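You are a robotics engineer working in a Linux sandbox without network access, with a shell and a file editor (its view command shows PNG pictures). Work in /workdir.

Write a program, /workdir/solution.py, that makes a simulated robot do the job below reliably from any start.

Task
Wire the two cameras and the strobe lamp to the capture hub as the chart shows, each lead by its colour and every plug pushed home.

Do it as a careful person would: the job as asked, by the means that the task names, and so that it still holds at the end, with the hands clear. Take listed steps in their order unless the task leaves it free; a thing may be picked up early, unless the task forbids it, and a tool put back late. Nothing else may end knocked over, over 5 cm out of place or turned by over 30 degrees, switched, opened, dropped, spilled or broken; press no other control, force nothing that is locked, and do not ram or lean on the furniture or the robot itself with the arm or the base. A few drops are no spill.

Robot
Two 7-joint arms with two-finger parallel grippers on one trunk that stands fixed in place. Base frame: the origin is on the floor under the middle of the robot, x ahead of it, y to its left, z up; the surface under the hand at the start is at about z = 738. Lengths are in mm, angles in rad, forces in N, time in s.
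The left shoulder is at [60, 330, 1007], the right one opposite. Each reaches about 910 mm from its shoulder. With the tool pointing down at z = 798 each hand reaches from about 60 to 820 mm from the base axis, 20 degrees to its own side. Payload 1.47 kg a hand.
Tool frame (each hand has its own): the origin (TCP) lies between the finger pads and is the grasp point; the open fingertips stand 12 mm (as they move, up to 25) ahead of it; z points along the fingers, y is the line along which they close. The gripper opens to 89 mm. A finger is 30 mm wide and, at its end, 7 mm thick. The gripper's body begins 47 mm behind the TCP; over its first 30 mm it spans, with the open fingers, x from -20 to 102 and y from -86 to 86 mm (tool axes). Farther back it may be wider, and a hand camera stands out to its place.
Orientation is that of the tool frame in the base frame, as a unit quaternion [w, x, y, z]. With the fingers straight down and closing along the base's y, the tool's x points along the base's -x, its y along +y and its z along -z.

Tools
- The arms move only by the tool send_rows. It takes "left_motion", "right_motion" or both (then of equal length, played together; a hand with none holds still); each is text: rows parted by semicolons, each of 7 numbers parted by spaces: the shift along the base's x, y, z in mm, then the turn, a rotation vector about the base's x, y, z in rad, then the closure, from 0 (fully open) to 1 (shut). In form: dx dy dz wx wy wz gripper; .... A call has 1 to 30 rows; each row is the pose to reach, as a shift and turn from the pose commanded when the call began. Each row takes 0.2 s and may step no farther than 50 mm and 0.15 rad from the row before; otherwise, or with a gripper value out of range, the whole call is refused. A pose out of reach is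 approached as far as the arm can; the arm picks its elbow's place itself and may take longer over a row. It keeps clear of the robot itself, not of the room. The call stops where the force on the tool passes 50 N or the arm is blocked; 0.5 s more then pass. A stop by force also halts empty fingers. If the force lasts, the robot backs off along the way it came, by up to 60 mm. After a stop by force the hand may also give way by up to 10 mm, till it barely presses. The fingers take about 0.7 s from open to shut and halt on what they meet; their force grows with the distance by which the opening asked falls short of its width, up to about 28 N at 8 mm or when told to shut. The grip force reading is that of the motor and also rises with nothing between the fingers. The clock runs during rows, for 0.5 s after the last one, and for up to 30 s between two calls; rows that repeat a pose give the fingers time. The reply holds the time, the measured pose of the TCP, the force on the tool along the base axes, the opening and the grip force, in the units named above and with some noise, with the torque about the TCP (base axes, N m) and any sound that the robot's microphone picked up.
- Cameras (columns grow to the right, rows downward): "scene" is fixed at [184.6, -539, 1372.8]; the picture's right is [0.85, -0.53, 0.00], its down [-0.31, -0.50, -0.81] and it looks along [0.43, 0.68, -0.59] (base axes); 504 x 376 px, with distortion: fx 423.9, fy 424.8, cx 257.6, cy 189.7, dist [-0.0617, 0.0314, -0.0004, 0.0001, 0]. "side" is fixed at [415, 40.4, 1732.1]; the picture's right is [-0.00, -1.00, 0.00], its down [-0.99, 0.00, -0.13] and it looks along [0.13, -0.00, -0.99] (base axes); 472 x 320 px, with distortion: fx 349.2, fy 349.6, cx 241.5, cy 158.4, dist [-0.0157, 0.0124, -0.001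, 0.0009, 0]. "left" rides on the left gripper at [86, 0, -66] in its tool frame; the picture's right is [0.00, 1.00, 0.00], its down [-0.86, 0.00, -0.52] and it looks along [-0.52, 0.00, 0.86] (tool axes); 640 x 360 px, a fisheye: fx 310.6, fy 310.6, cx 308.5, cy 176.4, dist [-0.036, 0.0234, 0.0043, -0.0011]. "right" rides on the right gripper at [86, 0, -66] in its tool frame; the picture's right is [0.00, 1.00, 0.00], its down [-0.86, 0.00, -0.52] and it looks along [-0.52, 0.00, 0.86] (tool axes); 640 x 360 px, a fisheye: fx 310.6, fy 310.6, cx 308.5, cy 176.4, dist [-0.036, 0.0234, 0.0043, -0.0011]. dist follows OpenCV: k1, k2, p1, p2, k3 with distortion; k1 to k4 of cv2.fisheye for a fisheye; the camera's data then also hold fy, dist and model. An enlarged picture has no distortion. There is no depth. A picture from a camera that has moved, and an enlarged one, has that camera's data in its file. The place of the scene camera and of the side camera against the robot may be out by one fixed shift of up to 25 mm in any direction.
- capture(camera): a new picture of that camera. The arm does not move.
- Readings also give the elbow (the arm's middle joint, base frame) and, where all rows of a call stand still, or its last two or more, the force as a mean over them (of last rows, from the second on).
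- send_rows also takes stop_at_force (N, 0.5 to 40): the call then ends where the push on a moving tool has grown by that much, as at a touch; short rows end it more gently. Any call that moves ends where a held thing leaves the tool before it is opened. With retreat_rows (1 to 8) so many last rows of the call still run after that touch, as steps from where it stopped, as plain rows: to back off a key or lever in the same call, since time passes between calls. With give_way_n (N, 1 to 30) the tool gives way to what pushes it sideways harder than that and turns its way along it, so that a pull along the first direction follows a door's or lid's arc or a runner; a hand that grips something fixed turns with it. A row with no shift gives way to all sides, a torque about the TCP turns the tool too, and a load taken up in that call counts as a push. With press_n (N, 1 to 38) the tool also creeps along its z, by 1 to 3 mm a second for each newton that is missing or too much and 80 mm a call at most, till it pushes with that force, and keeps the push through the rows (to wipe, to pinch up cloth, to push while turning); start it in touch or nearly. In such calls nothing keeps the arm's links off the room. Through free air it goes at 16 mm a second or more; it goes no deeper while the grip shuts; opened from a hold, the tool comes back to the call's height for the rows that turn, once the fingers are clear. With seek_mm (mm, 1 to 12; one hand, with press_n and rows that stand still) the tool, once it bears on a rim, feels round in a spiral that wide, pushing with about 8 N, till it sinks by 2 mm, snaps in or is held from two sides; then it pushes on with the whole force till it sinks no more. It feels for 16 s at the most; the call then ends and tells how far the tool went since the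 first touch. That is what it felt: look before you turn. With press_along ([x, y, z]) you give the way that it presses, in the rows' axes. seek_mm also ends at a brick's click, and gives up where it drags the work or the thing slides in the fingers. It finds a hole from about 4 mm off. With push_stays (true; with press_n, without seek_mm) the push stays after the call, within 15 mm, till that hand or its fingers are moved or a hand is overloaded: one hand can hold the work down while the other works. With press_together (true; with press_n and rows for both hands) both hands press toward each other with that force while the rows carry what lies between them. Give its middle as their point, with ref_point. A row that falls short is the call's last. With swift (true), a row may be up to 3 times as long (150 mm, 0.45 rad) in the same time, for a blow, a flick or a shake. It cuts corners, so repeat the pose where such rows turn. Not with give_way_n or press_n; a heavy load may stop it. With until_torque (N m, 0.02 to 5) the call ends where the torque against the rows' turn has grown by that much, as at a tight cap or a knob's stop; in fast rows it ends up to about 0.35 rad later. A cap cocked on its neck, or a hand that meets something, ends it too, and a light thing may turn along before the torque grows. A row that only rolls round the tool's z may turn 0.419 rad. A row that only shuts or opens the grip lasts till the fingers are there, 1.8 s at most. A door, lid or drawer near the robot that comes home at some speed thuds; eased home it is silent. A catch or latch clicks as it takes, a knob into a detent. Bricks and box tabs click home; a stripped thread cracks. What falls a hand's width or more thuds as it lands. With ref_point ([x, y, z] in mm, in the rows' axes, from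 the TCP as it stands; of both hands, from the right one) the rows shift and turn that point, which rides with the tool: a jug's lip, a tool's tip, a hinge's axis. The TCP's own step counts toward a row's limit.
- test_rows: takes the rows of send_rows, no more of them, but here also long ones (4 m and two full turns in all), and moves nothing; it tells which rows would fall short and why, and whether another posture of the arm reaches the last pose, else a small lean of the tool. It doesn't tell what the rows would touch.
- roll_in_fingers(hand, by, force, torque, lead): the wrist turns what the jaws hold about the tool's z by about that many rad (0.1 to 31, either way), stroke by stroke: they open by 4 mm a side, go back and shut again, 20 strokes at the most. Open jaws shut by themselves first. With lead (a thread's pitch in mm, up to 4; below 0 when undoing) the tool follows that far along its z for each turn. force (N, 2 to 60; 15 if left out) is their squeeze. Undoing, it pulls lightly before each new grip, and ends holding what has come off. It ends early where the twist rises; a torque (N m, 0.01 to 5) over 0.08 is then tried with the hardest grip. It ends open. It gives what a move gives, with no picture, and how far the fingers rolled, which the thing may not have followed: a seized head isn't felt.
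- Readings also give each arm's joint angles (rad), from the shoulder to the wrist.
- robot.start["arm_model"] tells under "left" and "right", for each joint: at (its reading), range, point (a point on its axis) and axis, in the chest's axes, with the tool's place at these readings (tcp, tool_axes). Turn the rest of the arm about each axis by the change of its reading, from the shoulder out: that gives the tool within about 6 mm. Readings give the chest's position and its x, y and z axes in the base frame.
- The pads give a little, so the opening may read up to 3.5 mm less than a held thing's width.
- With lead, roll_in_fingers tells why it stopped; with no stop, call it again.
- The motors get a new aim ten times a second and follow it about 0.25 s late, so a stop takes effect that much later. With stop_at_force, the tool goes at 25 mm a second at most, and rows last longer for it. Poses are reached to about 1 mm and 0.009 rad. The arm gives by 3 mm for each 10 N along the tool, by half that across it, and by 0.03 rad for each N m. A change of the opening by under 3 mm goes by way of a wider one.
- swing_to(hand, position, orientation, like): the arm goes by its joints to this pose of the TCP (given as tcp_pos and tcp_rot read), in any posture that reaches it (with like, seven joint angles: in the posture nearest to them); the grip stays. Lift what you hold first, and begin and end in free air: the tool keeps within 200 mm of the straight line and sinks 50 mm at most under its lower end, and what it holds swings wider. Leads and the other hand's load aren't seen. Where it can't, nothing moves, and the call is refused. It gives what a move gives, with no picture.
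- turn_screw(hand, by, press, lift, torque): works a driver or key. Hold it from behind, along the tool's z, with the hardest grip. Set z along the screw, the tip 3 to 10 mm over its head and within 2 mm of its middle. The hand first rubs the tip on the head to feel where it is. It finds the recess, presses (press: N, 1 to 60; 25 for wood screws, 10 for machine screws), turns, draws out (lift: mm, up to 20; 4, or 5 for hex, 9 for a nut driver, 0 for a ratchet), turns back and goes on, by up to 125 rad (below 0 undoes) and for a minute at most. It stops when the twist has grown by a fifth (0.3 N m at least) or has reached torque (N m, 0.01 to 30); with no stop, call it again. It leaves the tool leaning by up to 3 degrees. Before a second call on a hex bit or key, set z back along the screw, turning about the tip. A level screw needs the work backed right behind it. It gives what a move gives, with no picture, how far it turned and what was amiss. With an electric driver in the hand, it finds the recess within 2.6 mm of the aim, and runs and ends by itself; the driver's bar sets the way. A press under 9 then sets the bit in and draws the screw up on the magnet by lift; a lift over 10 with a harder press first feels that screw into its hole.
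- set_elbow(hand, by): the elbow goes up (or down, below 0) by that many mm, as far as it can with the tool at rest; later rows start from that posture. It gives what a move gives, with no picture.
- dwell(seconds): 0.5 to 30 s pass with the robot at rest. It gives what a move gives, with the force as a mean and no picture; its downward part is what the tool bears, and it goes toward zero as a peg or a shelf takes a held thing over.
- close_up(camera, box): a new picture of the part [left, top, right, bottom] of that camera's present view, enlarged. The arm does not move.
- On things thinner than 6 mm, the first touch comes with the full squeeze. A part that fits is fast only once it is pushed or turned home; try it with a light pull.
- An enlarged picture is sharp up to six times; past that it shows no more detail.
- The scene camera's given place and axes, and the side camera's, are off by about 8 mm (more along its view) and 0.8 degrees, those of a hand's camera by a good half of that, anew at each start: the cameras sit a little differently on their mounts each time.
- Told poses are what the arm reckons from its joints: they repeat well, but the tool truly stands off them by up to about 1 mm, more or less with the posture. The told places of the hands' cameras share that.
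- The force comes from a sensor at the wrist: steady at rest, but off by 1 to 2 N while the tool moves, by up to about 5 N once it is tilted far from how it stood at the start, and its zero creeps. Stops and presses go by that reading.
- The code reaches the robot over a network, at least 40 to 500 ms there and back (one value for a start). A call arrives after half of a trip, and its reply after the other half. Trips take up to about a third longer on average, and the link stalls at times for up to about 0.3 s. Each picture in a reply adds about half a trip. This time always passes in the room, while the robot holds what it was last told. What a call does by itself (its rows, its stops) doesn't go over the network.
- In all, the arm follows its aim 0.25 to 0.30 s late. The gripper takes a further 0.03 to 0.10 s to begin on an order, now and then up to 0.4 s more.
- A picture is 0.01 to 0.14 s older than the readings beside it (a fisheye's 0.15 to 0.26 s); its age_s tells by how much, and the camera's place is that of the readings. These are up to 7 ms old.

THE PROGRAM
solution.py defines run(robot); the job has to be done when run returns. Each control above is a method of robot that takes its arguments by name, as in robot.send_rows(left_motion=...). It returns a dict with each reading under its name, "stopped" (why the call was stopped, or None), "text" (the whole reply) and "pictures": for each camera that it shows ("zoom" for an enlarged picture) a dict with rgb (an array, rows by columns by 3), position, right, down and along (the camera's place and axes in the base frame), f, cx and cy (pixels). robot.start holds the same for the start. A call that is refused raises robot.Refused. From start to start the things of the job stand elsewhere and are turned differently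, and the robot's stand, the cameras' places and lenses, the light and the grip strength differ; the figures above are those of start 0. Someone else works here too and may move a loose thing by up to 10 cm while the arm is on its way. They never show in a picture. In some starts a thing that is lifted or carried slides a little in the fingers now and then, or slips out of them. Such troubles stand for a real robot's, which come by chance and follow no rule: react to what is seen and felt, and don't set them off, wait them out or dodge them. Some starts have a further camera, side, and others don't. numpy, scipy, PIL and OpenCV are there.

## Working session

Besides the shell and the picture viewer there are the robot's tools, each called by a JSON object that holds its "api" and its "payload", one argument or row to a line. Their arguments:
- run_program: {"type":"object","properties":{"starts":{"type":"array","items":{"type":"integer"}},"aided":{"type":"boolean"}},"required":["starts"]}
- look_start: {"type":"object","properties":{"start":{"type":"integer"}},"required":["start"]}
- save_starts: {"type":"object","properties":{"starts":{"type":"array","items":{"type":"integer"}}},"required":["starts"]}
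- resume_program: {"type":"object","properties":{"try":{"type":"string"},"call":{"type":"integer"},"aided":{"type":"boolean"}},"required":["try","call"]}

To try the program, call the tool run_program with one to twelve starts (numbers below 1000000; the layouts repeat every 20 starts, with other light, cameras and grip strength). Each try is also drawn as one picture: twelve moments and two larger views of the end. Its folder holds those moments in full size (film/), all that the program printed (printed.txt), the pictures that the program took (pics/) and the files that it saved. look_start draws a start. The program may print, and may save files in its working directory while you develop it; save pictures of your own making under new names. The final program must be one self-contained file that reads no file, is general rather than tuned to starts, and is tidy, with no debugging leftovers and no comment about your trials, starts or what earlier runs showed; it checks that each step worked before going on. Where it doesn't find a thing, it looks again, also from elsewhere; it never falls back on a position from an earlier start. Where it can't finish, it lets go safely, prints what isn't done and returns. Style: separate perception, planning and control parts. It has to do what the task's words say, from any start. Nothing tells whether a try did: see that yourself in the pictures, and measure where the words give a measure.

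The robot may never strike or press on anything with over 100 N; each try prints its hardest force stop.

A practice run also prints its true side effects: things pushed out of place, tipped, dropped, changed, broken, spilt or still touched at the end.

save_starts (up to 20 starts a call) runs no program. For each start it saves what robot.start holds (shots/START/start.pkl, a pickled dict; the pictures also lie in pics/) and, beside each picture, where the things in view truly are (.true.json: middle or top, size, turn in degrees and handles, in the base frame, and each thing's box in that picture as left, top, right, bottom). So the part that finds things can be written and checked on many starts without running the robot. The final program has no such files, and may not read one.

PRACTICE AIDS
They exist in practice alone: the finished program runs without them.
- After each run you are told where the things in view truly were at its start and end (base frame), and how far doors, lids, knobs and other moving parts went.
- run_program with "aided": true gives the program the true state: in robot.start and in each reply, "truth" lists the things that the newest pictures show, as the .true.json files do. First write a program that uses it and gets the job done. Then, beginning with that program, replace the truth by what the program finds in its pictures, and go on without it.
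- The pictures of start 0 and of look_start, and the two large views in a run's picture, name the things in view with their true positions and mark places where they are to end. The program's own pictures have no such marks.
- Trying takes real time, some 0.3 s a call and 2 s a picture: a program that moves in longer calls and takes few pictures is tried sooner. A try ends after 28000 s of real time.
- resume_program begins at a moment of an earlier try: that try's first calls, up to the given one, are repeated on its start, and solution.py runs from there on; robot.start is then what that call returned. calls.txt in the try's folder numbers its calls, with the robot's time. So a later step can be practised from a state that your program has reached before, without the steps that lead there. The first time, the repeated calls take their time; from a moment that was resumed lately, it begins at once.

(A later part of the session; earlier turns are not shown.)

```bash
cd /workdir/dev; wc -l *.py; cat p1_base.py; cat p3_plan.py
```

```text
    28 dbg.py
    16 e2.py
    35 e3.py
    33 e4.py
     2 ed.py
    30 explib.py
     7 g1.py
    47 g2.py
     9 g3.py
    10 g4.py
    13 g5.py
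    30 g6.py
    14 lay.py
    21 off.py
    21 ortho.py
    94 p1_base.py
   479 p2_see.py
   247 p3_plan.py
   548 p4_act.py
    17 s1.py
     8 s10.py
     7 s2.py
    14 s3.py
    15 s4.py
     7 s5.py
    39 s6.py
    10 s7.py
    17 s8.py
    16 s9.py
    38 short.py
  1241 solution_017.py
    14 t1.py
    18 t10.py
    10 t11.py
    18 t2.py
    48 t3.py
     8 t4.py
    24 t5.py
    22 t6.py
    14 t7.py
    18 t8.py
    45 t9.py
    37 vis0.py
    28 x1.py
    15 x2.py
    32 x3.py
  3464 total
"""Wire two cameras and a strobe lamp to the capture hub, as the chart shows.

Parts: the things of the job, perception, planning, control, and run().
Lengths are in mm, angles in rad, forces in N; places are in the base frame.
"""
import itertools
from dataclasses import dataclass, replace

import cv2
import numpy as np
from scipy import ndimage
from scipy.optimize import least_squares
from scipy.spatial.transform import Rotation

# =============================================================================
# The things of the job
# =============================================================================

ROUND, SQUARE = "round", "square"
LEADS = {"red": ROUND, "orange": SQUARE, "yellow": ROUND, "green": SQUARE, "blue": ROUND}

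# The devices are screwed down in a row. Places along it count from the hub's middle, to the left.
DEVICES = {  # middle, width
    "red camera": (195.0, 86.0), "hub": (0.0, 236.0), "blue camera": (-195.0, 86.0), "strobe": (-298.0, 52.0)}
DEVICE_DEPTH, DEVICE_HEIGHT, FLANGE = 60.0, 66.0, 11.0
SOCKETS = {  # place, kind; from left to right, as on the chart
    "red camera SYNC": (217.0, ROUND), "red camera DATA": (173.0, SQUARE),
    "hub DATA A": (88.0, SQUARE), "hub SYNC A": (44.0, ROUND), "hub DATA B": (0.0, SQUARE),
    "hub SYNC B": (-44.0, ROUND), "hub FLASH": (-88.0, ROUND),
    "blue camera SYNC": (-173.0, ROUND), "blue camera DATA": (-217.0, SQUARE),
    "strobe FLASH": (-298.0, ROUND)}
SOCKET_HEIGHT = 38.0
RIM = {ROUND: (7.2, 7.2), SQUARE: (13.75, 9.85)}

# A plug's origin is the middle of its body's front; x runs toward its metal tip.
BODY_LENGTH, BODY_HEIGHT, PLUG_LENGTH = 31.8, 15.0, 42.9
BODY_WIDTH = {ROUND: 15.0, SQUARE: 17.0}
TIP_LENGTH = {ROUND: 10.0, SQUARE: 14.0}
CABLE_RADIUS = 2.0

# A hand's pose has its origin at the TCP, x ahead along the pads and z up, away from the fingertips.
SIDE = {"left": 1.0, "right": -1.0}
FULL_OPENING = 88.8
FINGER_REACH, SHUT_REACH = 23.9, 24.8  # of the fingertips below the TCP: around a plug, and when shut
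PAD_HALF, PAD_THICKNESS = 16.0, 6.5
BOSS_HALF, BOSS_THICKNESS, BOSS_RISE = 8.5, 13.5, 8.5  # the stiffener on a finger's back
FINGER_CORNERS = np.array([[-13.3, 6.32, -24.8], [-13.3, -6.32, -24.8], [-5.2, 13.54, -15.2], [-5.2, -13.54, -15.2]])

TABLE_GUESS = 738.0
UP = np.array([0.0, 0.0, 1.0])


def attitude(yaw=0.0, pitch=0.0, roll=0.0):
    """Axes of a thing that heads along yaw, with its nose raised by pitch."""
    return Rotation.from_euler("ZYX", [yaw, -pitch, roll]).as_matrix()


def wrap(angle):
    return (angle + np.pi) % (2 * np.pi) - np.pi


@dataclass
class Pose:
    at: np.ndarray
    axes: np.ndarray

    def place(self, local):
        return self.at + np.asarray(local, float) @ self.axes.T

    def local(self, points):
        return (np.asarray(points, float) - self.at) @ self.axes

    def __mul__(self, other):
        return Pose(self.place(other.at), self.axes @ other.axes)

    def inverse(self):
        return Pose(-self.at @ self.axes, self.axes.T)

    def shifted(self, by):
        return Pose(self.at + by, self.axes)

    def moved(self, x=0.0, y=0.0, z=0.0):
        """This pose after a shift along its own axes."""
        return Pose(self.place([x, y, z]), self.axes)

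    def nudged(self, step):
        """This pose after a shift and a turn (six numbers) in its own axes."""
        return self * Pose(step[:3], Rotation.from_rotvec(step[3:]).as_matrix())

    def angles(self):
        yaw, pitch, roll = Rotation.from_matrix(self.axes).as_euler("ZYX")
        return np.array([yaw, -pitch, roll])




# =============================================================================
# Planning
# =============================================================================

# The chart: the colour of the lead that each socket takes. A lead's two sockets stand in the order of wiring.
CHART = {"hub FLASH": "yellow", "strobe FLASH": "yellow",
         "blue camera SYNC": "blue", "hub SYNC B": "blue",
         "hub SYNC A": "red", "red camera SYNC": "red",
         "hub DATA A": "green", "red camera DATA": "green",
         "hub DATA B": "orange", "blue camera DATA": "orange"}

# The yellow and the red loop would come to lie on the DATA leads, so these first wait behind them, at these places.
WAITING = {"red camera DATA": (-165.0, 212.0), "hub DATA A": (-175.0, 152.0),
           "hub DATA B": (-165.0, -235.0), "blue camera DATA": (-185.0, -295.0)}
COVERS = {"yellow": "orange", "red": "green"}

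USUAL_HAND = {"red": "left", "green": "left", "blue": "right", "yellow": "right", "orange": "right"}
WORK_MIDDLE = {"left": 130.0, "right": -150.0}
GRIP_BACK = 21.0  # from a plug's front to the middle of the pads; with less, they would meet the device
STAND_OFF = 15.0  # of a held plug's tip before its socket, so that the camera sees the whole rim
OVER_PLUGS = BODY_HEIGHT + 3.0
TOO_CLUTTERED = 420.0  # the cost from which a grasp may trap another lead


# ---- which plug goes where ----

def sockets_of(colour):
    """A lead's sockets, from left to right."""
    return [name for name in SOCKETS if CHART[name] == colour]


def pair_up(names, plugs, upper, row):
    """Pairs of an empty socket and a loose plug (both given from left to right), the best one first.

    Where the lead crosses itself, the plug of the upper strand has to go first, over to the other side.
    """
    if upper is not None:
        return [(names[1 - upper], plugs[upper])]
    if len(plugs) < len(names):
        return [(min(names, key=lambda name: np.linalg.norm(socket_pose(row, name).at - plugs[0].at)), plugs[0])]
    return sorted(zip(names, plugs), key=lambda pair: list(CHART).index(pair[0]))


def waiting_pose(row, name):
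    return row.moved(*WAITING[name], -SOCKET_HEIGHT)


def still_to_lay_back(pairs, row):
    """The pairs whose plug is not at its waiting place; first the one whose move opens the lead's bend."""
    lean = sum(plug.axes[1, 0] for _, plug in pairs)
    away = [(name, plug) for name, plug in pairs if np.linalg.norm(waiting_pose(row, name).local(plug.at)[:2]) > 25]
    return sorted(away, key=lambda pair: -lean * pair[1].at[1])


# ---- what an arm can reach ----

def strain(hand, pose):
    """How near the arm is to the end of its reach or of its wrist's turn; up to 1 is comfortable."""
    shoulder = pose.local([60.0, 330.0 * SIDE[hand], 1007.0])
    wrist = np.r_[76 * shoulder[:2] / np.linalg.norm(shoulder[:2]), 247.0]
    stretch = np.linalg.norm(wrist - shoulder)
    bearing = np.arctan2(pose.at[1] - 330.0 * SIDE[hand], pose.at[0] - 60.0)
    inward = SIDE[hand] * wrap(bearing - pose.angles()[0])
    return max(stretch / 634, np.hypot(stretch / 660, max(inward, 0) / 0.8), -inward / 2.4)


def view_pose(hand, at, yaw=0.0):
    """A pose at that place, leaning and turning outward as far as the arm needs."""
    poses = [Pose(at, attitude(yaw + turn * SIDE[hand], lean))
             for turn in (0, 0.2, 0.4) for lean in np.arange(0, 0.55, 0.05)]
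    return min(poses, key=lambda pose: max(strain(hand, pose), 1))


def rest_pose(hand):
    return Pose(np.array([450.0, 440.0 * SIDE[hand], 980.0]), attitude(0.7 * SIDE[hand]))


# ---- grasps ----

def on_table(pose, table):
    return Pose(np.r_[pose.at[:2], table], attitude(pose.angles()[0]))


@dataclass
class Grasp:
    """A way of taking hold of a lead. The fingers come down open, or else shut at land and sweep to the spot."""
    spot: Pose  # on the table under the middle of the pads
    pitch: float
    opening: float
    level: float = 2.0  # of the fingertips over the table
    land: tuple = None  # in the spot's axes
    back: float = None  # from the plug's front to the spot; None on the cable
    bother: float = 0.0  # what it costs even where nothing is in its way

    @property
    def can_plug_in(self):
        return self.back is not None and self.back >= GRIP_BACK

    def hand(self, level=None, shift=(0.0, 0.0)):
        rise = (self.level if level is None else level) + PAD_HALF * np.sin(self.pitch)
        return Pose(self.spot.place([*shift, rise]), attitude(self.spot.angles()[0], self.pitch)).moved(z=FINGER_REACH)

    def held(self):
        """The plug's pose in the hand once the fingers have shut on it."""
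        return self.hand().inverse() * self.spot.moved(self.back, 0, BODY_HEIGHT / 2)

    def bringing(self, plug, rest):
        """This grasp, moved so that the plug comes to that rest."""
        spot = rest * plug.inverse() * self.spot if self.back is None else rest.moved(-self.back)
        return replace(self, spot=spot, land=None)

    def resembles(self, other):
        starts = [grasp.spot.place([*(grasp.land or (0, 0)), 0]) for grasp in (self, other)]
        return ((self.land is None) == (other.land is None) and np.linalg.norm(starts[0] - starts[1]) < 15
                and np.linalg.norm(self.spot.at - other.spot.at) < (9 if self.back else 30))


def plug_grasp(plug, width, pitch=0.0, skew=0.0, back=GRIP_BACK, slack=12.0, aside=0.0, level=2.0):
    """A grasp of a plug's body; plug lies on the table's plane. Skewed fingers turn the plug as they shut."""
    spot = plug.moved(-back, aside) * Pose(np.zeros(3), attitude(skew))
    opening = width / np.cos(skew) + 2 * PAD_HALF * np.tan(abs(skew)) + slack
    bother = 2 * abs(back - GRIP_BACK) + 90 * (back < GRIP_BACK) + 2 * (12 - slack) + 2 * abs(aside) + 12 * (level - 2)
    return Grasp(spot, pitch, opening, level, None, back, bother)


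def plug_grasps(plug, width, pitch, skew):
    fits = ((12.0, 0.0), (7.0, 0.0), (4.5, 0.0), (7.0, 1.5), (7.0, -1.5))
    for back, (slack, aside), level in itertools.product((GRIP_BACK, 25.0, 29.0, 11.0, 2.0), fits, (2.0, 4.5)):
        yield plug_grasp(plug, width, pitch, skew, back, slack, aside, level)


def cable_grasps(hand, plug, cable, clutter):
    """Grasps by which to draw the plug back. That may hook its shoulders on a lead that lies across behind them."""
    line = np.vstack([plug.place([[-BODY_LENGTH - back, 0, 0] for back in (0, 4, 8)]), cable])
    distances = np.linalg.norm(line[:, None, :2] - clutter.places[clutter.low > 0, :2], axis=-1)
    for index in range(2, len(cable) - 4, 2):
        ahead = cable[index - 2] - cable[index + 2]
        hooks = np.sum(distances[:min(index + 3, 12)].min(0) < 9) > 25
        for turn, opening in itertools.product((0, np.pi), (20.0, 13.0)):
            spot = on_table(Pose(cable[index], attitude(np.arctan2(ahead[1], ahead[0]) + turn)), plug.at[2])
            bother = 110 + 2 * index - opening + 120 * hooks
            grasps = [Grasp(spot, pitch, opening, 1.2, bother=bother) for pitch in (0.0, 0.1, 0.2, 0.3)]
            yield min(grasps, key=lambda grasp: max(strain(hand, grasp.hand()), 0.97))


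def sweeps(grasp, sleeves):
    """The same grasp, reached by pushing raised cables aside. They are stiff near the sleeves of seated plugs."""
    stiff = sum(max(0, 65 - np.linalg.norm((sleeve - grasp.spot.at)[:2])) for sleeve in sleeves)
    for distance, turn in [(0.0, 0.0), *itertools.product((8.0, 16.0, 24.0, 34.0, 46.0), np.arange(8) * np.pi / 4)]:
        yield replace(grasp, land=(distance * np.cos(turn), distance * np.sin(turn)),
                      bother=grasp.bother + 20 + 0.8 * distance + 4 * stiff)


def overlap(places, heights, solid, level, half):
    """The volume of clutter (places in the hand's axes) in the way of the fingers, or between them, from a level up."""
    along, across = np.abs(places[:, :2]).T
    pads = (along < PAD_HALF + 1) & (across < half + PAD_THICKNESS + 1)
    bosses = (along < BOSS_HALF) & (across < half + BOSS_THICKNESS + 1) & ~pads
    return (np.where(across[pads] < half, 2, 1) @ np.clip(heights[pads] - level, 0, 6)
            + np.where(solid[bosses], 3, 0.25) @ np.clip(heights[bosses] - level - BOSS_RISE, 0, 6))


def grasp_cost(grasp, clutter):
    places = grasp.spot.local(clutter.places)
    if grasp.land is None:
        return grasp.bother + overlap(places, clutter.tops, clutter.solid, grasp.level, grasp.opening / 2)
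    return (grasp.bother + overlap(places - [*grasp.land, 0], clutter.tops, clutter.solid, OVER_PLUGS, 1.0)
            + overlap(places, clutter.low, clutter.solid, grasp.level, grasp.opening / 2))


def hits_fixtures(hand, opening, row, wired):
    """Whether the hand would meet a device or a seated plug at this pose or on its way down to it."""
    half = opening / 2
    parts = [(PAD_HALF, half + PAD_THICKNESS, 0), (BOSS_HALF, half + BOSS_THICKNESS, BOSS_RISE),
             (14, half + 20, 44), (10, half + 36, 58), (10, half + 58, 64), (26, 62, 72)]
    points = hand.place([[x * length, y * width, rise - FINGER_REACH] for length, width, rise in parts
                         for x in np.linspace(-1, 1, 5) for y in np.linspace(-1, 1, 7)])
    x, y, z = (row.local(points) + [0, 0, SOCKET_HEIGHT]).T
    housing = (x > -2) & (z < DEVICE_HEIGHT + 2) | (x > -FLANGE - 1) & (z < 7)
    seated = (x > -PLUG_LENGTH - 4) & (z < SOCKET_HEIGHT + 8)
    return (any(np.any(housing & (np.abs(y - middle) < width / 2 + 2)) for middle, width in DEVICES.values())
            or any(np.any(seated & (np.abs(y - SOCKETS[name][0]) < 10)) for name in wired))


def feasible(grasp, hand, row, wired):
    poses = [(grasp.hand(), grasp.opening)] + ([(grasp.hand(OVER_PLUGS, grasp.land), 0.0)] if grasp.land else [])
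    return all(strain(hand, pose) < 1.015 and not hits_fixtures(pose, opening, row, wired) for pose, opening in poses)


def choose_grasp(grasps, hand, clutter, row, wired, tried):
    """The cheapest of the grasps or their sweeps that is feasible and unlike those tried in vain, and its cost."""
    sleeves = [socket_pose(row, name).place([-PLUG_LENGTH, 0, 0]) for name in wired]
    best, lowest = None, TOO_CLUTTERED
    for grasp in sorted(grasps, key=lambda grasp: grasp.bother):
        if grasp.bother < lowest and feasible(grasp, hand, row, wired):
            for option in (grasp, *sweeps(grasp, sleeves)):
                if option.bother < lowest:
                    cost = grasp_cost(option, clutter) + 100 * sum(map(option.resembles, tried))
                    if cost < lowest and feasible(option, hand, row, wired):
                        best, lowest = option, cost
    return best, lowest


def choose_hand(plug, socket, usual):
    """The hand, its lean and its skew with which the plug can be taken and pushed home, or None."""
    options = itertools.product(SIDE, np.arange(0, 0.36, 0.05), np.arange(-0.75, 0.76, 0.125))
    for hand, pitch, skew in sorted(options, key=lambda o: 0.15 * (o[0] != usual) + o[1] + 0.4 * abs(o[2])):
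        grasp = plug_grasp(plug, 0.0, pitch, skew)
        seat = socket * grasp.held().inverse()
        poses = (grasp.hand(), grasp.hand(60), seat.shifted(8 * socket.axes[:, 0]), seat.shifted(25 * UP))
        if all(strain(hand, pose) < 1 for pose in poses):
            return hand, pitch, skew
    return None


# ---- moving what is held ----

def back_off(grasp, clutter):
    """How far the held plug has to be drawn back before it is lifted, so that its tip hooks nothing."""
    if grasp.land and grasp.land[0] < -5:
        return 20 - grasp.land[0]
    x, y, _ = grasp.spot.local(clutter.places).T
    return 22.0 * (np.sum((x > PAD_HALF) & (x < grasp.back + 14) & (np.abs(y) < 7) & (clutter.tops > 10)) > 10)


def choose_rest(grasp, plug, hand, clutter, row, wired, name):
    """Where to draw a plug so that it lies free and can be taken for that socket: toward the end that is held."""
    socket, width = socket_pose(row, name), BODY_WIDTH[SOCKETS[name][1]]
    heading = wrap(plug.angles()[0] - row.angles()[0])
    lengths = range(-75, -14, 15) if grasp.back is None else range(10, 56, 15)
    best, lowest = plug, np.inf
    for x, y, share in itertools.product(lengths, range(-45, 46, 15), (0.0, 0.5)):
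        spot = Pose(grasp.spot.at + plug.axes @ [x, y, 0], attitude(-share * heading) @ grasp.spot.axes)
        rest = spot * grasp.spot.inverse() * plug if grasp.back is None else spot.moved(grasp.back)
        then, passing = plug_grasp(rest, width, slack=20.0), spot.local(clutter.places)
        cost = grasp_cost(then, clutter) + 0.5 * abs(x) + 1.5 * abs(y) + 15 * share + max(
            overlap(passing - part * spot.local(grasp.spot.at), clutter.tops, clutter.solid, 5.0, 2.0)
            for part in (0.0, 0.3, 0.6))
        if cost < lowest and feasible(grasp.bringing(plug, rest), hand, row, wired):
            ahead, along, _ = row.local(rest.at)
            cost += 300 * (hits_fixtures(then.hand(), then.opening, row, wired) or choose_hand(rest, socket, hand) is None)
            cost += 600 * (not (-210 < ahead < -30 and -315 < along < 265))
            if cost < lowest:
                best, lowest = rest, cost
    return best
```

```bash
cd /workdir/dev; cat p4_act.py
```

```text
# =============================================================================
# Control
# =============================================================================

CARRY_HEIGHT, CLEAR_HEIGHT = 82.0, 105.0  # of the TCP over the table: above the seated plugs, and above the devices


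class Trouble(Exception):
    """A step did not work; the hand is empty and clear again."""


class Path:
    """Poses and openings for an arm, one for each row."""

    def __init__(self, arm):
        self.rows = [(arm.aim, arm.opening)]

    @property
    def end(self):
        return self.rows[-1][0]

    def to(self, pose, step=45.0, opening=None):
        start, was = self.rows[-1]
        shift, turn = pose.at - start.at, Rotation.from_matrix(pose.axes @ start.axes.T).as_rotvec()
        count = int(max(np.linalg.norm(shift) / step, np.linalg.norm(turn) / 0.14)) + 1
        for part in np.arange(1, count + 1) / count:
            between = Pose(start.at + part * shift, Rotation.from_rotvec(part * turn).as_matrix() @ start.axes)
            self.rows.append((between, was if opening is None else opening))
        return self

    def by(self, shift, step=45.0):
        return self.to(self.end.shifted(shift), step)

    def up_to(self, height, step=45.0):
        return self.by((height - self.end.at[2]) * UP, step) if height > self.end.at[2] + 1 else self

    def hold(self, opening=None):
        return self.to(self.end, opening=opening)


class Arm:
    """One arm with its gripper and camera. aim is the pose that it was last told to take."""
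    TOOL_IN_HAND = np.diag([-1.0, 1.0, -1.0])
    ROOMY_POSTURE = [-1.2, 0.5, 1.3, 2.1, -0.4, 1.2, -2.6]

    def __init__(self, robot, hand):
        self.robot, self.hand, self.reading = robot, hand, robot.start
        self.aim, self.opening = self.pose, self.width
        self.mount, self.ground = np.zeros(6), TABLE_TINT
        self.first_view = View(robot.start["pictures"][hand])
        self.camera = self.pose.inverse() * self.first_view.told
        self.row = None  # the row of devices as this arm has measured it
        self.snapped = False  # whether a plug has been heard to snap in

    @property
    def pose(self):
        w, x, y, z = self.reading[self.hand + "_tcp_rot"]
        axes = Rotation.from_quat([x, y, z, w]).as_matrix() @ self.TOOL_IN_HAND
        return Pose(np.array(self.reading[self.hand + "_tcp_pos"], float), axes)

    @property
    def force(self):
        return np.array(self.reading[self.hand + "_ft_force"], float)

    @property
    def width(self):
        return self.reading[self.hand + "_gripper_width"]

    @property
    def table(self):
        return self.row.at[2] - SOCKET_HEIGHT

    def path(self):
        return Path(self)

    def follow(self, path, pressing=False, **guard):
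        """Sends the path's rows; tells whether the arm got through them without a stop."""
        for first in range(1, len(path.rows), 30):
            rows = path.rows[first:first + 30]
            motion = ";".join(" ".join(f"{value:.4f}" for value in (
                *(pose.at - self.aim.at), *Rotation.from_matrix(pose.axes @ self.aim.axes.T).as_rotvec(),
                np.clip(1 - opening / FULL_OPENING, 0, 1))) for pose, opening in rows)
            self.reading = self.robot.send_rows(**{self.hand + "_motion": motion}, **guard)
            self.aim, self.opening = rows[-1]
            self.snapped |= "snap" in self.reading["text"]
            miss = self.aim.inverse() * self.pose
            miss = np.r_[miss.at, Rotation.from_matrix(miss.axes).as_rotvec()]
            free = not pressing and np.linalg.norm(self.force) < 4
            if self.reading["stopped"] or free and np.linalg.norm(miss / np.repeat([4, 0.04], 3)) > 1:
                note("   halt", str(self.reading["stopped"])[:70], miss, self.force, [l[:150] for l in self.reading["text"].split("\n") if "reach" in l])
                self.aim = self.pose
                return False
            if free:
                self.aim = self.aim.nudged(0.15 * miss)
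        return True

    def settle_posture(self, pose):
        """Where the joints have wound themselves toward their ends, swings to that pose in a roomy posture."""
        joints = self.reading[self.hand + "_joint angles"]
        if joints[1] < 0 or joints[6] > 0:
            x, y, z, w = Rotation.from_matrix(pose.axes @ self.TOOL_IN_HAND).as_quat()
            try:
                self.reading = self.robot.swing_to(hand=self.hand, position=pose.at.tolist(),
                                                   orientation=[w, x, y, z], like=self.ROOMY_POSTURE)
            except self.robot.Refused as refusal:
                print("the", self.hand, "arm keeps its posture:", refusal)
            note("swing", self.hand, np.array(joints), np.array(self.reading[self.hand + "_joint angles"]))
            self.aim = self.pose

    def look(self):
        return View(self.robot.capture(camera=self.hand)["pictures"][self.hand], self.mount, self.ground)

    def look_at(self, point, width):
        """An enlarged picture that shows so many mm around a point."""
        camera = (self.pose * self.camera).nudged(self.mount)
        limits = np.array(self.first_view.rgb.shape[1::-1])
        size = int(min(width * self.first_view.focal[0] / np.linalg.norm(point - camera.at), limits.min()))
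        corner = np.clip(self.first_view.project(point, camera) - size / 2, 0, limits - size).astype(int)
        reply = self.robot.close_up(camera=self.hand, box=[*corner.tolist(), *(corner + size).tolist()])
        return View(reply["pictures"]["zoom"], self.mount, self.ground)


class Bench:
    """The two arms, how they get about, and how they measure where the devices stand."""

    def __init__(self, robot):
        self.arms = {hand: Arm(robot, hand) for hand in SIDE}
        self.row, self.active = None, None

    @property
    def table(self):
        return TABLE_GUESS if self.row is None else self.row.at[2] - SOCKET_HEIGHT

    def travel(self, arm, pose, opening=None):
        """Goes to a pose above the things on the table."""
        arm.follow(arm.path().up_to(self.table + CLEAR_HEIGHT).to(pose, opening=opening).hold())

    def let_go(self, arm, opening):
        arm.follow(arm.path().hold(opening).up_to(self.table + CLEAR_HEIGHT, 30))

    def use(self, hand):
        """That hand's arm, ready for work, with the other one out of its way."""
        arm = self.arms[hand]
        if hand != self.active:
            for other in self.arms.values():
                if other is not arm:
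                    self.travel(other, rest_pose(other.hand))
            self.active = hand
        if arm.row is None and self.row is not None:
            self.calibrate(arm)
        return arm

    def survey(self, arm, aside=0.0, back=180.0):
        """A picture of that arm's side of the table, from high up."""
        along = WORK_MIDDLE[arm.hand] + aside * SIDE[arm.hand]
        self.travel(arm, view_pose(arm.hand, self.row.place([-back, along, 260.0 - SOCKET_HEIGHT])), FULL_OPENING)
        arm.settle_posture(arm.aim)
        return arm.look()

    def withdraw(self):
        for hand, arm in self.arms.items():
            self.let_go(arm, max(arm.width + 8, 30.0))
            self.travel(arm, rest_pose(hand), FULL_OPENING)

    def find_devices(self):
        views = [arm.first_view for arm in self.arms.values()]
        for hand, arm in self.arms.items():
            self.travel(arm, rest_pose(hand))
            arm.settle_posture(rest_pose(hand))
        row = find_row(views, TABLE_GUESS)
        for ahead, hand in itertools.product((450.0, 550.0), SIDE):
            if row is None:
                arm = self.use(hand)
                self.travel(arm, view_pose(hand, np.array([ahead, 130.0 * SIDE[hand], 1060.0])))
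                views.append(arm.look())
                row = find_row(views, TABLE_GUESS)
        if row is None:
            raise Trouble("the devices are not found")
        self.row = row
        for arm in self.arms.values():
            arm.ground = table_tint(arm.first_view, row)

    def see_fingers(self, arm):
        for back, aside in itertools.product((190.0, 230.0), (0.0, -30.0, -60.0)):
            along = WORK_MIDDLE[arm.hand] + aside * SIDE[arm.hand]
            self.travel(arm, view_pose(arm.hand, self.row.place([-back, along, 70.0])), 0.0)
            view = arm.look_at(arm.pose.place(FINGER_CORNERS.mean(0)), 66)
            pixels = find_finger_corners(view, arm.pose)
            if pixels is not None:
                return view, arm.pose.place(FINGER_CORNERS), pixels
        raise Trouble("the camera does not show the fingertips")

    def see_sockets(self, arm):
        sightings = []
        for back, aside, up in ((50, 20, 60), (110, -10, 140), (130, -40, 65), (60, 50, 100), (90, -70, 100)):
            along = WORK_MIDDLE[arm.hand] + aside * SIDE[arm.hand]
            self.travel(arm, view_pose(arm.hand, self.row.place([-back, along, up])), FULL_OPENING)
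            view = arm.look_at(self.row.place([0, along, 0]), 190 if up > 80 else 170)
            pixels = find_sockets(view, self.row, 18.0)
            if len(pixels) > 1:
                sightings.append((view, pixels))
            if len(sightings) == 3:
                return sightings
        raise Trouble("the sockets are not found")

    def feel_table(self, arm, row):
        spot = clear_spot(self.survey(arm), row, WORK_MIDDLE[arm.hand])
        touch = view_pose(arm.hand, spot + SHUT_REACH * UP)
        self.travel(arm, touch.shifted(80 * UP), 0.0)
        arm.follow(arm.path().to(touch.shifted(3 * UP), 25))
        free = arm.force[2]
        for depth in (5.0, 2.0, 2.0):
            arm.follow(arm.path().by(-depth * UP, 2).hold().hold(), pressing=True)
            if arm.force[2] - free > 2:
                note("table", arm.hand, spot, arm.pose.at, arm.force)
                return min(arm.pose.place([x, 0, -SHUT_REACH])[2] for x in (-13.5, 13.5))
        return None

    def calibrate(self, arm):
        """Measures the camera's mount and the row by sight, and the table's height by touch."""
        fingers, sightings = self.see_fingers(arm), self.see_sockets(arm)
        arm.mount, row = fit_rig(fingers, sightings, self.row)
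        arm.mount, arm.row = fit_rig(fingers, sightings, self.row, self.feel_table(arm, row))
        note("rig", arm.hand, [len(s[1]) for s in sightings], arm.mount[:3], np.degrees(arm.mount[3:]), arm.row.at, np.degrees(arm.row.angles()[0]))
        self.row = arm.row


@dataclass
class Pick:
    """A loose plug on the table, and how an arm is to take it for a socket."""
    arm: Arm
    name: str
    plug: Pose
    clutter: Clutter
    grasp: Grasp


class Job:
    def __init__(self, bench):
        self.bench = bench
        self.wired = set()  # sockets that hold their plug
        self.home = set()  # those where it was last seen pushed home
        self.seats = {}  # the gap that the camera showed right after a plug snapped in
        self.tried = []  # the grasps since the last plug went in

    def empty(self, colour):
        return [name for name in sockets_of(colour) if name not in self.wired]

    # ---- finding a plug ----

    def find(self, colour):
        """A survey, all loose plugs that it shows, and the pairs of an empty socket and a plug of that colour."""
        arm, names = self.bench.use(USUAL_HAND[colour]), self.empty(colour)
        for wanted, place in itertools.product(range(len(names), 0, -1), ((0, 180), (-90, 110), (90, 230), (-200, 180))):
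            survey = self.bench.survey(arm, *place)
            loose = [(lead, plug) for lead in LEADS
                     for plug in find_plugs(survey, lead, arm.row, self.wired, len(self.empty(lead)))]
            plugs = sorted((plug for lead, plug in loose if lead == colour), key=lambda plug: -plug.at[1])
            note("FIND", colour, [(arm.row.local(p.at)[:2].round(), round(np.degrees(p.angles()[0]))) for p in plugs])
            if len(plugs) >= wanted:
                return survey, loose, pair_up(names, plugs, self.upper_plug(arm, survey, colour, plugs), arm.row)
        raise Trouble(f"no loose {colour} plug is found")

    def upper_plug(self, arm, survey, colour, plugs):
        """Where a loose lead crosses itself, the index of the plug whose cable lies on top; else None."""
        strands = len(plugs) == 2 and find_crossing([survey], colour, plugs, arm.table)
        if not strands:
            return None
        view = arm.look_at(strands[0][0], 130)
        strands = find_crossing([view], colour, plugs, arm.table)
        note("CROSSED", colour, strands and upper_strand(view, colour, strands))
        return strands and upper_strand(view, colour, strands)

    def study(self, name, plug, survey, loose):
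        """Looks closely at a plug, from more sides where it does not lie free; gives the Pick for it, or None."""
        colour, bench = CHART[name], self.bench
        neighbours = [(lead, other) for lead, other in loose if other is not plug]
        hand, _, skew = (choose_hand(on_table(plug, bench.table), socket_pose(bench.row, name), USUAL_HAND[colour])
                         or ("left" if plug.at[1] > 0 else "right", 0.0, -plug.angles()[0]))
        arm, views = bench.use(hand), []
        frame = Pose(plug.at, attitude(plug.angles()[0] + skew))
        for places, lift in (([(0, 0, 125)], 0.3), ([(0, 60, 115), (-70, 0, 100), (0, -60, 115)], 2.0)):
            for place in places:
                bench.travel(arm, view_pose(hand, frame.place(place), frame.angles()[0]), FULL_OPENING)
                views.append(arm.look_at(plug.place([-32.0 - 4 * len(views), 0, 8.0]), 135 + 10 * len(views)))
            if len(views) == 1:
                seen = find_plugs(views[0], colour, arm.row, self.wired, 1, plug.place([-BODY_LENGTH / 2, 0, 0]))
                if not seen:
                    raise Trouble(f"the {colour} plug is not where it was seen")
                plug = seen[0]
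            plug, share = fit_plug(views, colour, plug, np.array([5, 5, lift, 0.02, 0.04 * lift, 0.2]))
            flat, cable = on_table(plug, arm.table), trace_cable([survey, *views], colour, plug, arm.table)
            clutter = Clutter([survey, *views], colour, plug, cable, arm.table, neighbours)
            grasps = list(cable_grasps(hand, flat, cable, clutter))
            choice = choose_hand(flat, socket_pose(arm.row, name), hand)
            if choice and choice[0] == hand:
                grasps += plug_grasps(flat, BODY_WIDTH[LEADS[colour]], *choice[1:])
            grasp, cost = choose_grasp(grasps, hand, clutter, arm.row, self.wired, self.tried)
            note(" study", name, ":", hand, arm.row.local(plug.at) + [0, 0, 38], np.degrees(plug.angles()), round(share, 2), "skew", choice and choice[2], describe(grasp), cost)
            keep(views[0], clutter, plug, cable, grasp, colour)
            if cost < 15 and share > 0.7:
                break
        return Pick(arm, name, flat, clutter, grasp) if grasp and share > 0.45 else None

    def first_pick(self, pairs, survey, loose):
        """The Pick for the first of these pairs whose plug can be taken safely, or None."""
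        return next(filter(None, (self.study(name, plug, survey, loose) for name, plug in pairs)), None)

    # ---- handling a plug on the table ----

    def take(self, pick):
        """Shuts the fingers on the plug or on its cable."""
        arm, grasp, colour = pick.arm, pick.grasp, CHART[pick.name]
        self.tried.append(grasp)
        first = grasp.hand(OVER_PLUGS, grasp.land or (0, 0))
        self.bench.travel(arm, first.shifted(45 * UP), 0.0 if grasp.land else grasp.opening)
        path = arm.path().to(first, 20)
        if grasp.land:
            path.to(grasp.hand(OVER_PLUGS), 7).hold(grasp.opening)
        arm.follow(path.to(grasp.hand(), 6).hold(), pressing=True, stop_at_force=6)
        miss = arm.pose.at - grasp.hand().at
        note(" down", miss, arm.force)
        if np.linalg.norm(miss[:2]) > 3 or miss[2] + grasp.level > 6.5:
            self.bench.let_go(arm, arm.opening if miss[2] < 8 else arm.width)
            raise Trouble(f"the fingers met something beside the {colour} plug")
        arm.follow(arm.path().hold(0.0), pressing=True)
        note(" closed", arm.width, arm.force)
        width = BODY_WIDTH[LEADS[colour]]
        if not (1.5 if grasp.back is None else width - 1.2) < arm.width < width + 1.2:
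            self.bench.let_go(arm, grasp.opening)
            raise Trouble(f"the fingers did not shut on the {colour} lead alone")

    def move(self, pick, rest, lift=3.0):
        """Takes the plug or its cable, brings the plug to that rest on the table, and lets go."""
        arm, goal = pick.arm, pick.grasp.bringing(pick.plug, rest)
        self.take(pick)
        path = arm.path().by(lift * UP, 15).to(goal.hand(goal.level + lift), 15).to(goal.hand(max(goal.level, 2.0)), 15)
        arm.follow(path.hold(), stop_at_force=3.5)
        note(" dragged", arm.row.local(goal.spot.at), arm.pose.at - goal.hand().at, arm.width)
        if arm.pose.at[2] > goal.hand().at[2] + 12:
            return self.put_back(arm, path)
        self.bench.let_go(arm, goal.opening)

    def put_back(self, arm, path):
        """Takes the held plug back along the path by which it came, and leaves it on the table."""
        reached = np.argmin([np.linalg.norm(pose.at - arm.pose.at) for pose, _ in path.rows])
        back = arm.path()
        for pose, _ in path.rows[reached::-1]:
            back.to(pose)
        arm.follow(back.hold(), pressing=True, stop_at_force=20)
        self.bench.let_go(arm, arm.width + 6)

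    # ---- plugging in ----

    def check_hold(self, arm):
        if arm.width < 10:
            self.bench.let_go(arm, 20.0)
            raise Trouble("the plug slipped out of the fingers")

    def carry(self, pick, goal):
        """Lifts the held plug, carries it over the seated ones to the hand's goal, and gives that path."""
        arm, ahead = pick.arm, pick.arm.row.axes[:, 0]
        path = arm.path().by(2 * UP).by(-back_off(pick.grasp, pick.clutter) * pick.grasp.spot.axes[:, 0], 15)
        path.up_to(arm.table + CARRY_HEIGHT, 20)
        if len(self.empty(CHART[pick.name])) == 1:  # the loop is to spread in front of the plugs that wait behind it
            path.to(Pose(path.end.at + max((goal.at - path.end.at) @ ahead - 10, 0) * ahead, goal.axes), 25)
        path.to(goal.shifted((path.end.at[2] - goal.at[2]) * UP), 25).to(goal, 15).hold()
        arrived = arm.follow(path, stop_at_force=5)
        note(" carried", arrived, arm.width, arm.force, np.array(arm.reading[arm.hand + "_joint angles"]))
        self.check_hold(arm)
        if not arrived and np.linalg.norm(arm.pose.at - goal.at) > 8:
            self.put_back(arm, path)
            raise Trouble("the lead snagged")
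        return path

    def aim_plug(self, arm, colour, socket, held):
        """The socket's pose and the plug's pose in the hand, as the camera shows them from before the socket."""
        def look():
            view = arm.look_at(arm.pose.place(held.place([-12.0, 0, 0])), 72)
            plug = fit_held_plug(view, colour, arm.pose * held)
            return view, plug and arm.pose.inverse() * plug

        kind, before = LEADS[colour], arm.aim
        view, seen = look()
        centre = SocketPatch(view, socket, kind, 3.0).locate(least=0.8)
        if seen is None:  # it may not stand out against its camera
            arm.follow(arm.path().by(25 * UP).by(40 * socket.axes[:, 1]).hold())
            _, seen = look()
            arm.follow(arm.path().by(-40 * socket.axes[:, 1]).to(before, 15).hold())
        self.check_hold(arm)
        note(" held", held.at, seen and seen.at, seen and np.degrees(seen.angles()), "socket", None if centre is None else socket.local(centre))
        if seen is not None:
            held = Pose(seen.place([TIP_LENGTH[kind], 0, 0]), attitude(0, seen.angles()[1])).moved(-TIP_LENGTH[kind])
        return socket if centre is None else Pose(centre, socket.axes), held

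    def enter(self, arm, colour, socket, held):
        """Brings the held plug's tip into the socket; gives the hand's pose with the plug home, or None."""
        tip, ahead = TIP_LENGTH[LEADS[colour]], socket.axes[:, 0]
        for attempt in range(3):
            target, held = self.aim_plug(arm, colour, socket, held)
            seat = target * held.inverse()
            if strain(arm.hand, seat) > 1.015:
                return None
            path = arm.path().to(seat.shifted(-(tip + 3) * ahead), 10).hold().to(seat.shifted(ahead), 2.0)
            arm.snapped = False
            arm.follow(path, pressing=True, stop_at_force=14)
            note(" guarded", -target.local((arm.pose * held).at), arm.force, arm.snapped)
            if attempt and (seat.at - arm.pose.at) @ ahead > tip - 3.5 and arm.width > 10:
                arm.follow(arm.path().hold(), pressing=True, press_n=14, seek_mm=4, press_along=ahead.tolist())
                arm.aim = arm.pose
                note(" sought", -target.local((arm.pose * held).at), arm.force, arm.reading["text"][-300:].replace("\n", " "))
            self.check_hold(arm)
            gap = (seat.at - arm.pose.at) @ ahead
            if gap < tip - 3.5:
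                return seat
            arm.follow(arm.path().by(-(tip + STAND_OFF - gap) * ahead, 10).hold())
        return None

    def push_home(self, arm, name, seat):
        """Pushes past the seat by what the arm gives, a little more if the plug has not snapped in, and lets go."""
        ahead = arm.row.axes[:, 0]
        for beyond in (8.0, 12.0):
            arm.follow(arm.path().by(((seat.at - arm.aim.at) @ ahead + beyond) * ahead, 3).hold(), pressing=True)
            note(" pushed", (seat.at - arm.pose.at) @ ahead, arm.force, arm.snapped)
            if arm.snapped or -arm.force @ ahead > 22:
                break
        path = arm.path().by((arm.pose.at - arm.aim.at) @ ahead * ahead).hold(BODY_WIDTH[SOCKETS[name][1]] + 8)
        arm.follow(path.by(-2 * ahead).up_to(arm.table + CLEAR_HEIGHT, 30))

    def plug_in(self, pick):
        arm, name, held = pick.arm, pick.name, pick.grasp.held()
        socket = socket_pose(arm.row, name)
        self.take(pick)
        path = self.carry(pick, socket.moved(-TIP_LENGTH[SOCKETS[name][1]] - STAND_OFF) * held.inverse())
        seat = self.enter(arm, CHART[name], socket, held)
        if seat is None:
            self.put_back(arm, path)
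            raise Trouble(f"the plug did not enter {name}")
        self.tried.clear()
        self.wired.add(name)
        self.push_home(arm, name, seat)
        self.inspect(name, arm.snapped)

    # ---- checking a seated plug ----

    def see_seat(self, arm, name):
        """The pose of that socket's plug in the socket's axes, or None where no view shows one."""
        socket = socket_pose(arm.row, name)
        for aside in (0.0, 30.0, -30.0):
            self.bench.travel(arm, view_pose(arm.hand, socket.place([0, aside, 100])), FULL_OPENING)
            plug = find_seated_plug(arm.look_at(socket.place([-28, 0, 0]), 80), CHART[name], socket)
            if plug is not None:
                return plug
        return None

    def push_again(self, arm, name, gap):
        """Takes a plug that stands out of its socket, or askew, and pushes it home."""
        socket, width = socket_pose(arm.row, name), BODY_WIDTH[SOCKETS[name][1]]
        seats = [plug_grasp(socket.moved(z=-BODY_HEIGHT / 2), width, pitch, level=0.0).hand()
                 for pitch in np.arange(0, 0.4, 0.05)]
        seat = min(seats, key=lambda pose: max(strain(arm.hand, pose), 0.985))
        grip = seat.shifted(-gap * socket.axes[:, 0])
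        arm.snapped = False
        self.bench.travel(arm, grip.shifted(45 * UP), width + 14)
        arm.follow(arm.path().to(grip, 10).hold(), stop_at_force=6)
        if np.linalg.norm(arm.pose.at - grip.at) > 4:
            return self.bench.let_go(arm, width + 14)
        arm.follow(arm.path().hold(0.0), pressing=True)
        self.push_home(arm, name, seat)

    def inspect(self, name, snapped=False):
        """Looks whether that socket's plug is home and straight, and pushes it again where it is not."""
        arm = self.bench.use("left" if SOCKETS[name][0] > 20 else "right")
        self.home.discard(name)
        for attempt in range(3):
            plug = self.see_seat(arm, name)
            note("inspect", name, ":", plug and -plug.at[0], plug and np.degrees(plug.angles()[0]), self.seats.get(name))
            if plug is None:
                return self.wired.discard(name)
            gap, askew = -plug.at[0], abs(plug.angles()[0]) > 0.06
            if snapped:
                self.seats[name] = min(gap, 1.5)
            if gap < self.seats.get(name, 0.0) + 1.3 and (attempt or not askew):
                return self.home.add(name)
            if attempt < 2:
                self.push_again(arm, name, gap)
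                snapped = arm.snapped

    # ---- the whole job ----

    def lay_back_one(self, colour):
        """Moves one plug of that lead to its waiting place; tells whether there may be more to do."""
        survey, loose, pairs = self.find(colour)
        crossed = len(pairs) == 1
        pick = self.first_pick(pairs if crossed else still_to_lay_back(pairs, self.bench.row), survey, loose)
        if pick:
            self.move(pick, waiting_pose(pick.arm.row, pick.name), 30.0 if crossed else 3.0)
        return pick is not None

    def wire_one(self, colour):
        """Plugs in one end of that lead, or else draws it to a better place; tells whether there may be more to do."""
        survey, loose, pairs = self.find(colour)
        pick = self.first_pick(pairs, survey, loose)
        if pick is None:
            print(f"the {colour} lead cannot be taken safely as it lies")
        elif pick.grasp.can_plug_in:
            self.plug_in(pick)
        else:
            self.move(pick, choose_rest(pick.grasp, pick.plug, pick.arm.hand, pick.clutter, pick.arm.row, self.wired, pick.name))
        return pick is not None and bool(self.empty(colour))

    def repeat(self, step, colour, times):
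        for _ in range(times):
            try:
                if not step(colour):
                    return
            except Trouble as trouble:
                note("TROUBLE", trouble)
                print(trouble)

    def work(self):
        self.bench.find_devices()
        for lap in range(4):
            for colour in dict.fromkeys(CHART.values()):
                if lap == 0 and colour in COVERS:
                    self.repeat(self.lay_back_one, COVERS[colour], 4)
                if self.empty(colour):
                    self.repeat(self.wire_one, colour, 8)
                self.tried.clear()
            for name in reversed(SOCKETS):
                if name in self.wired:
                    self.inspect(name)
            if len(self.home) == len(SOCKETS):
                return


def run(robot):
    bench = Bench(robot)
    job = Job(bench)
    try:
        job.work()
    except (Trouble, robot.Refused) as trouble:
        print("stopped:", trouble)
    bench.withdraw()
    undone = [name for name in SOCKETS if name not in job.home]
    print("not done: " + ", ".join(undone) if undone else "all ten plugs are home")
```

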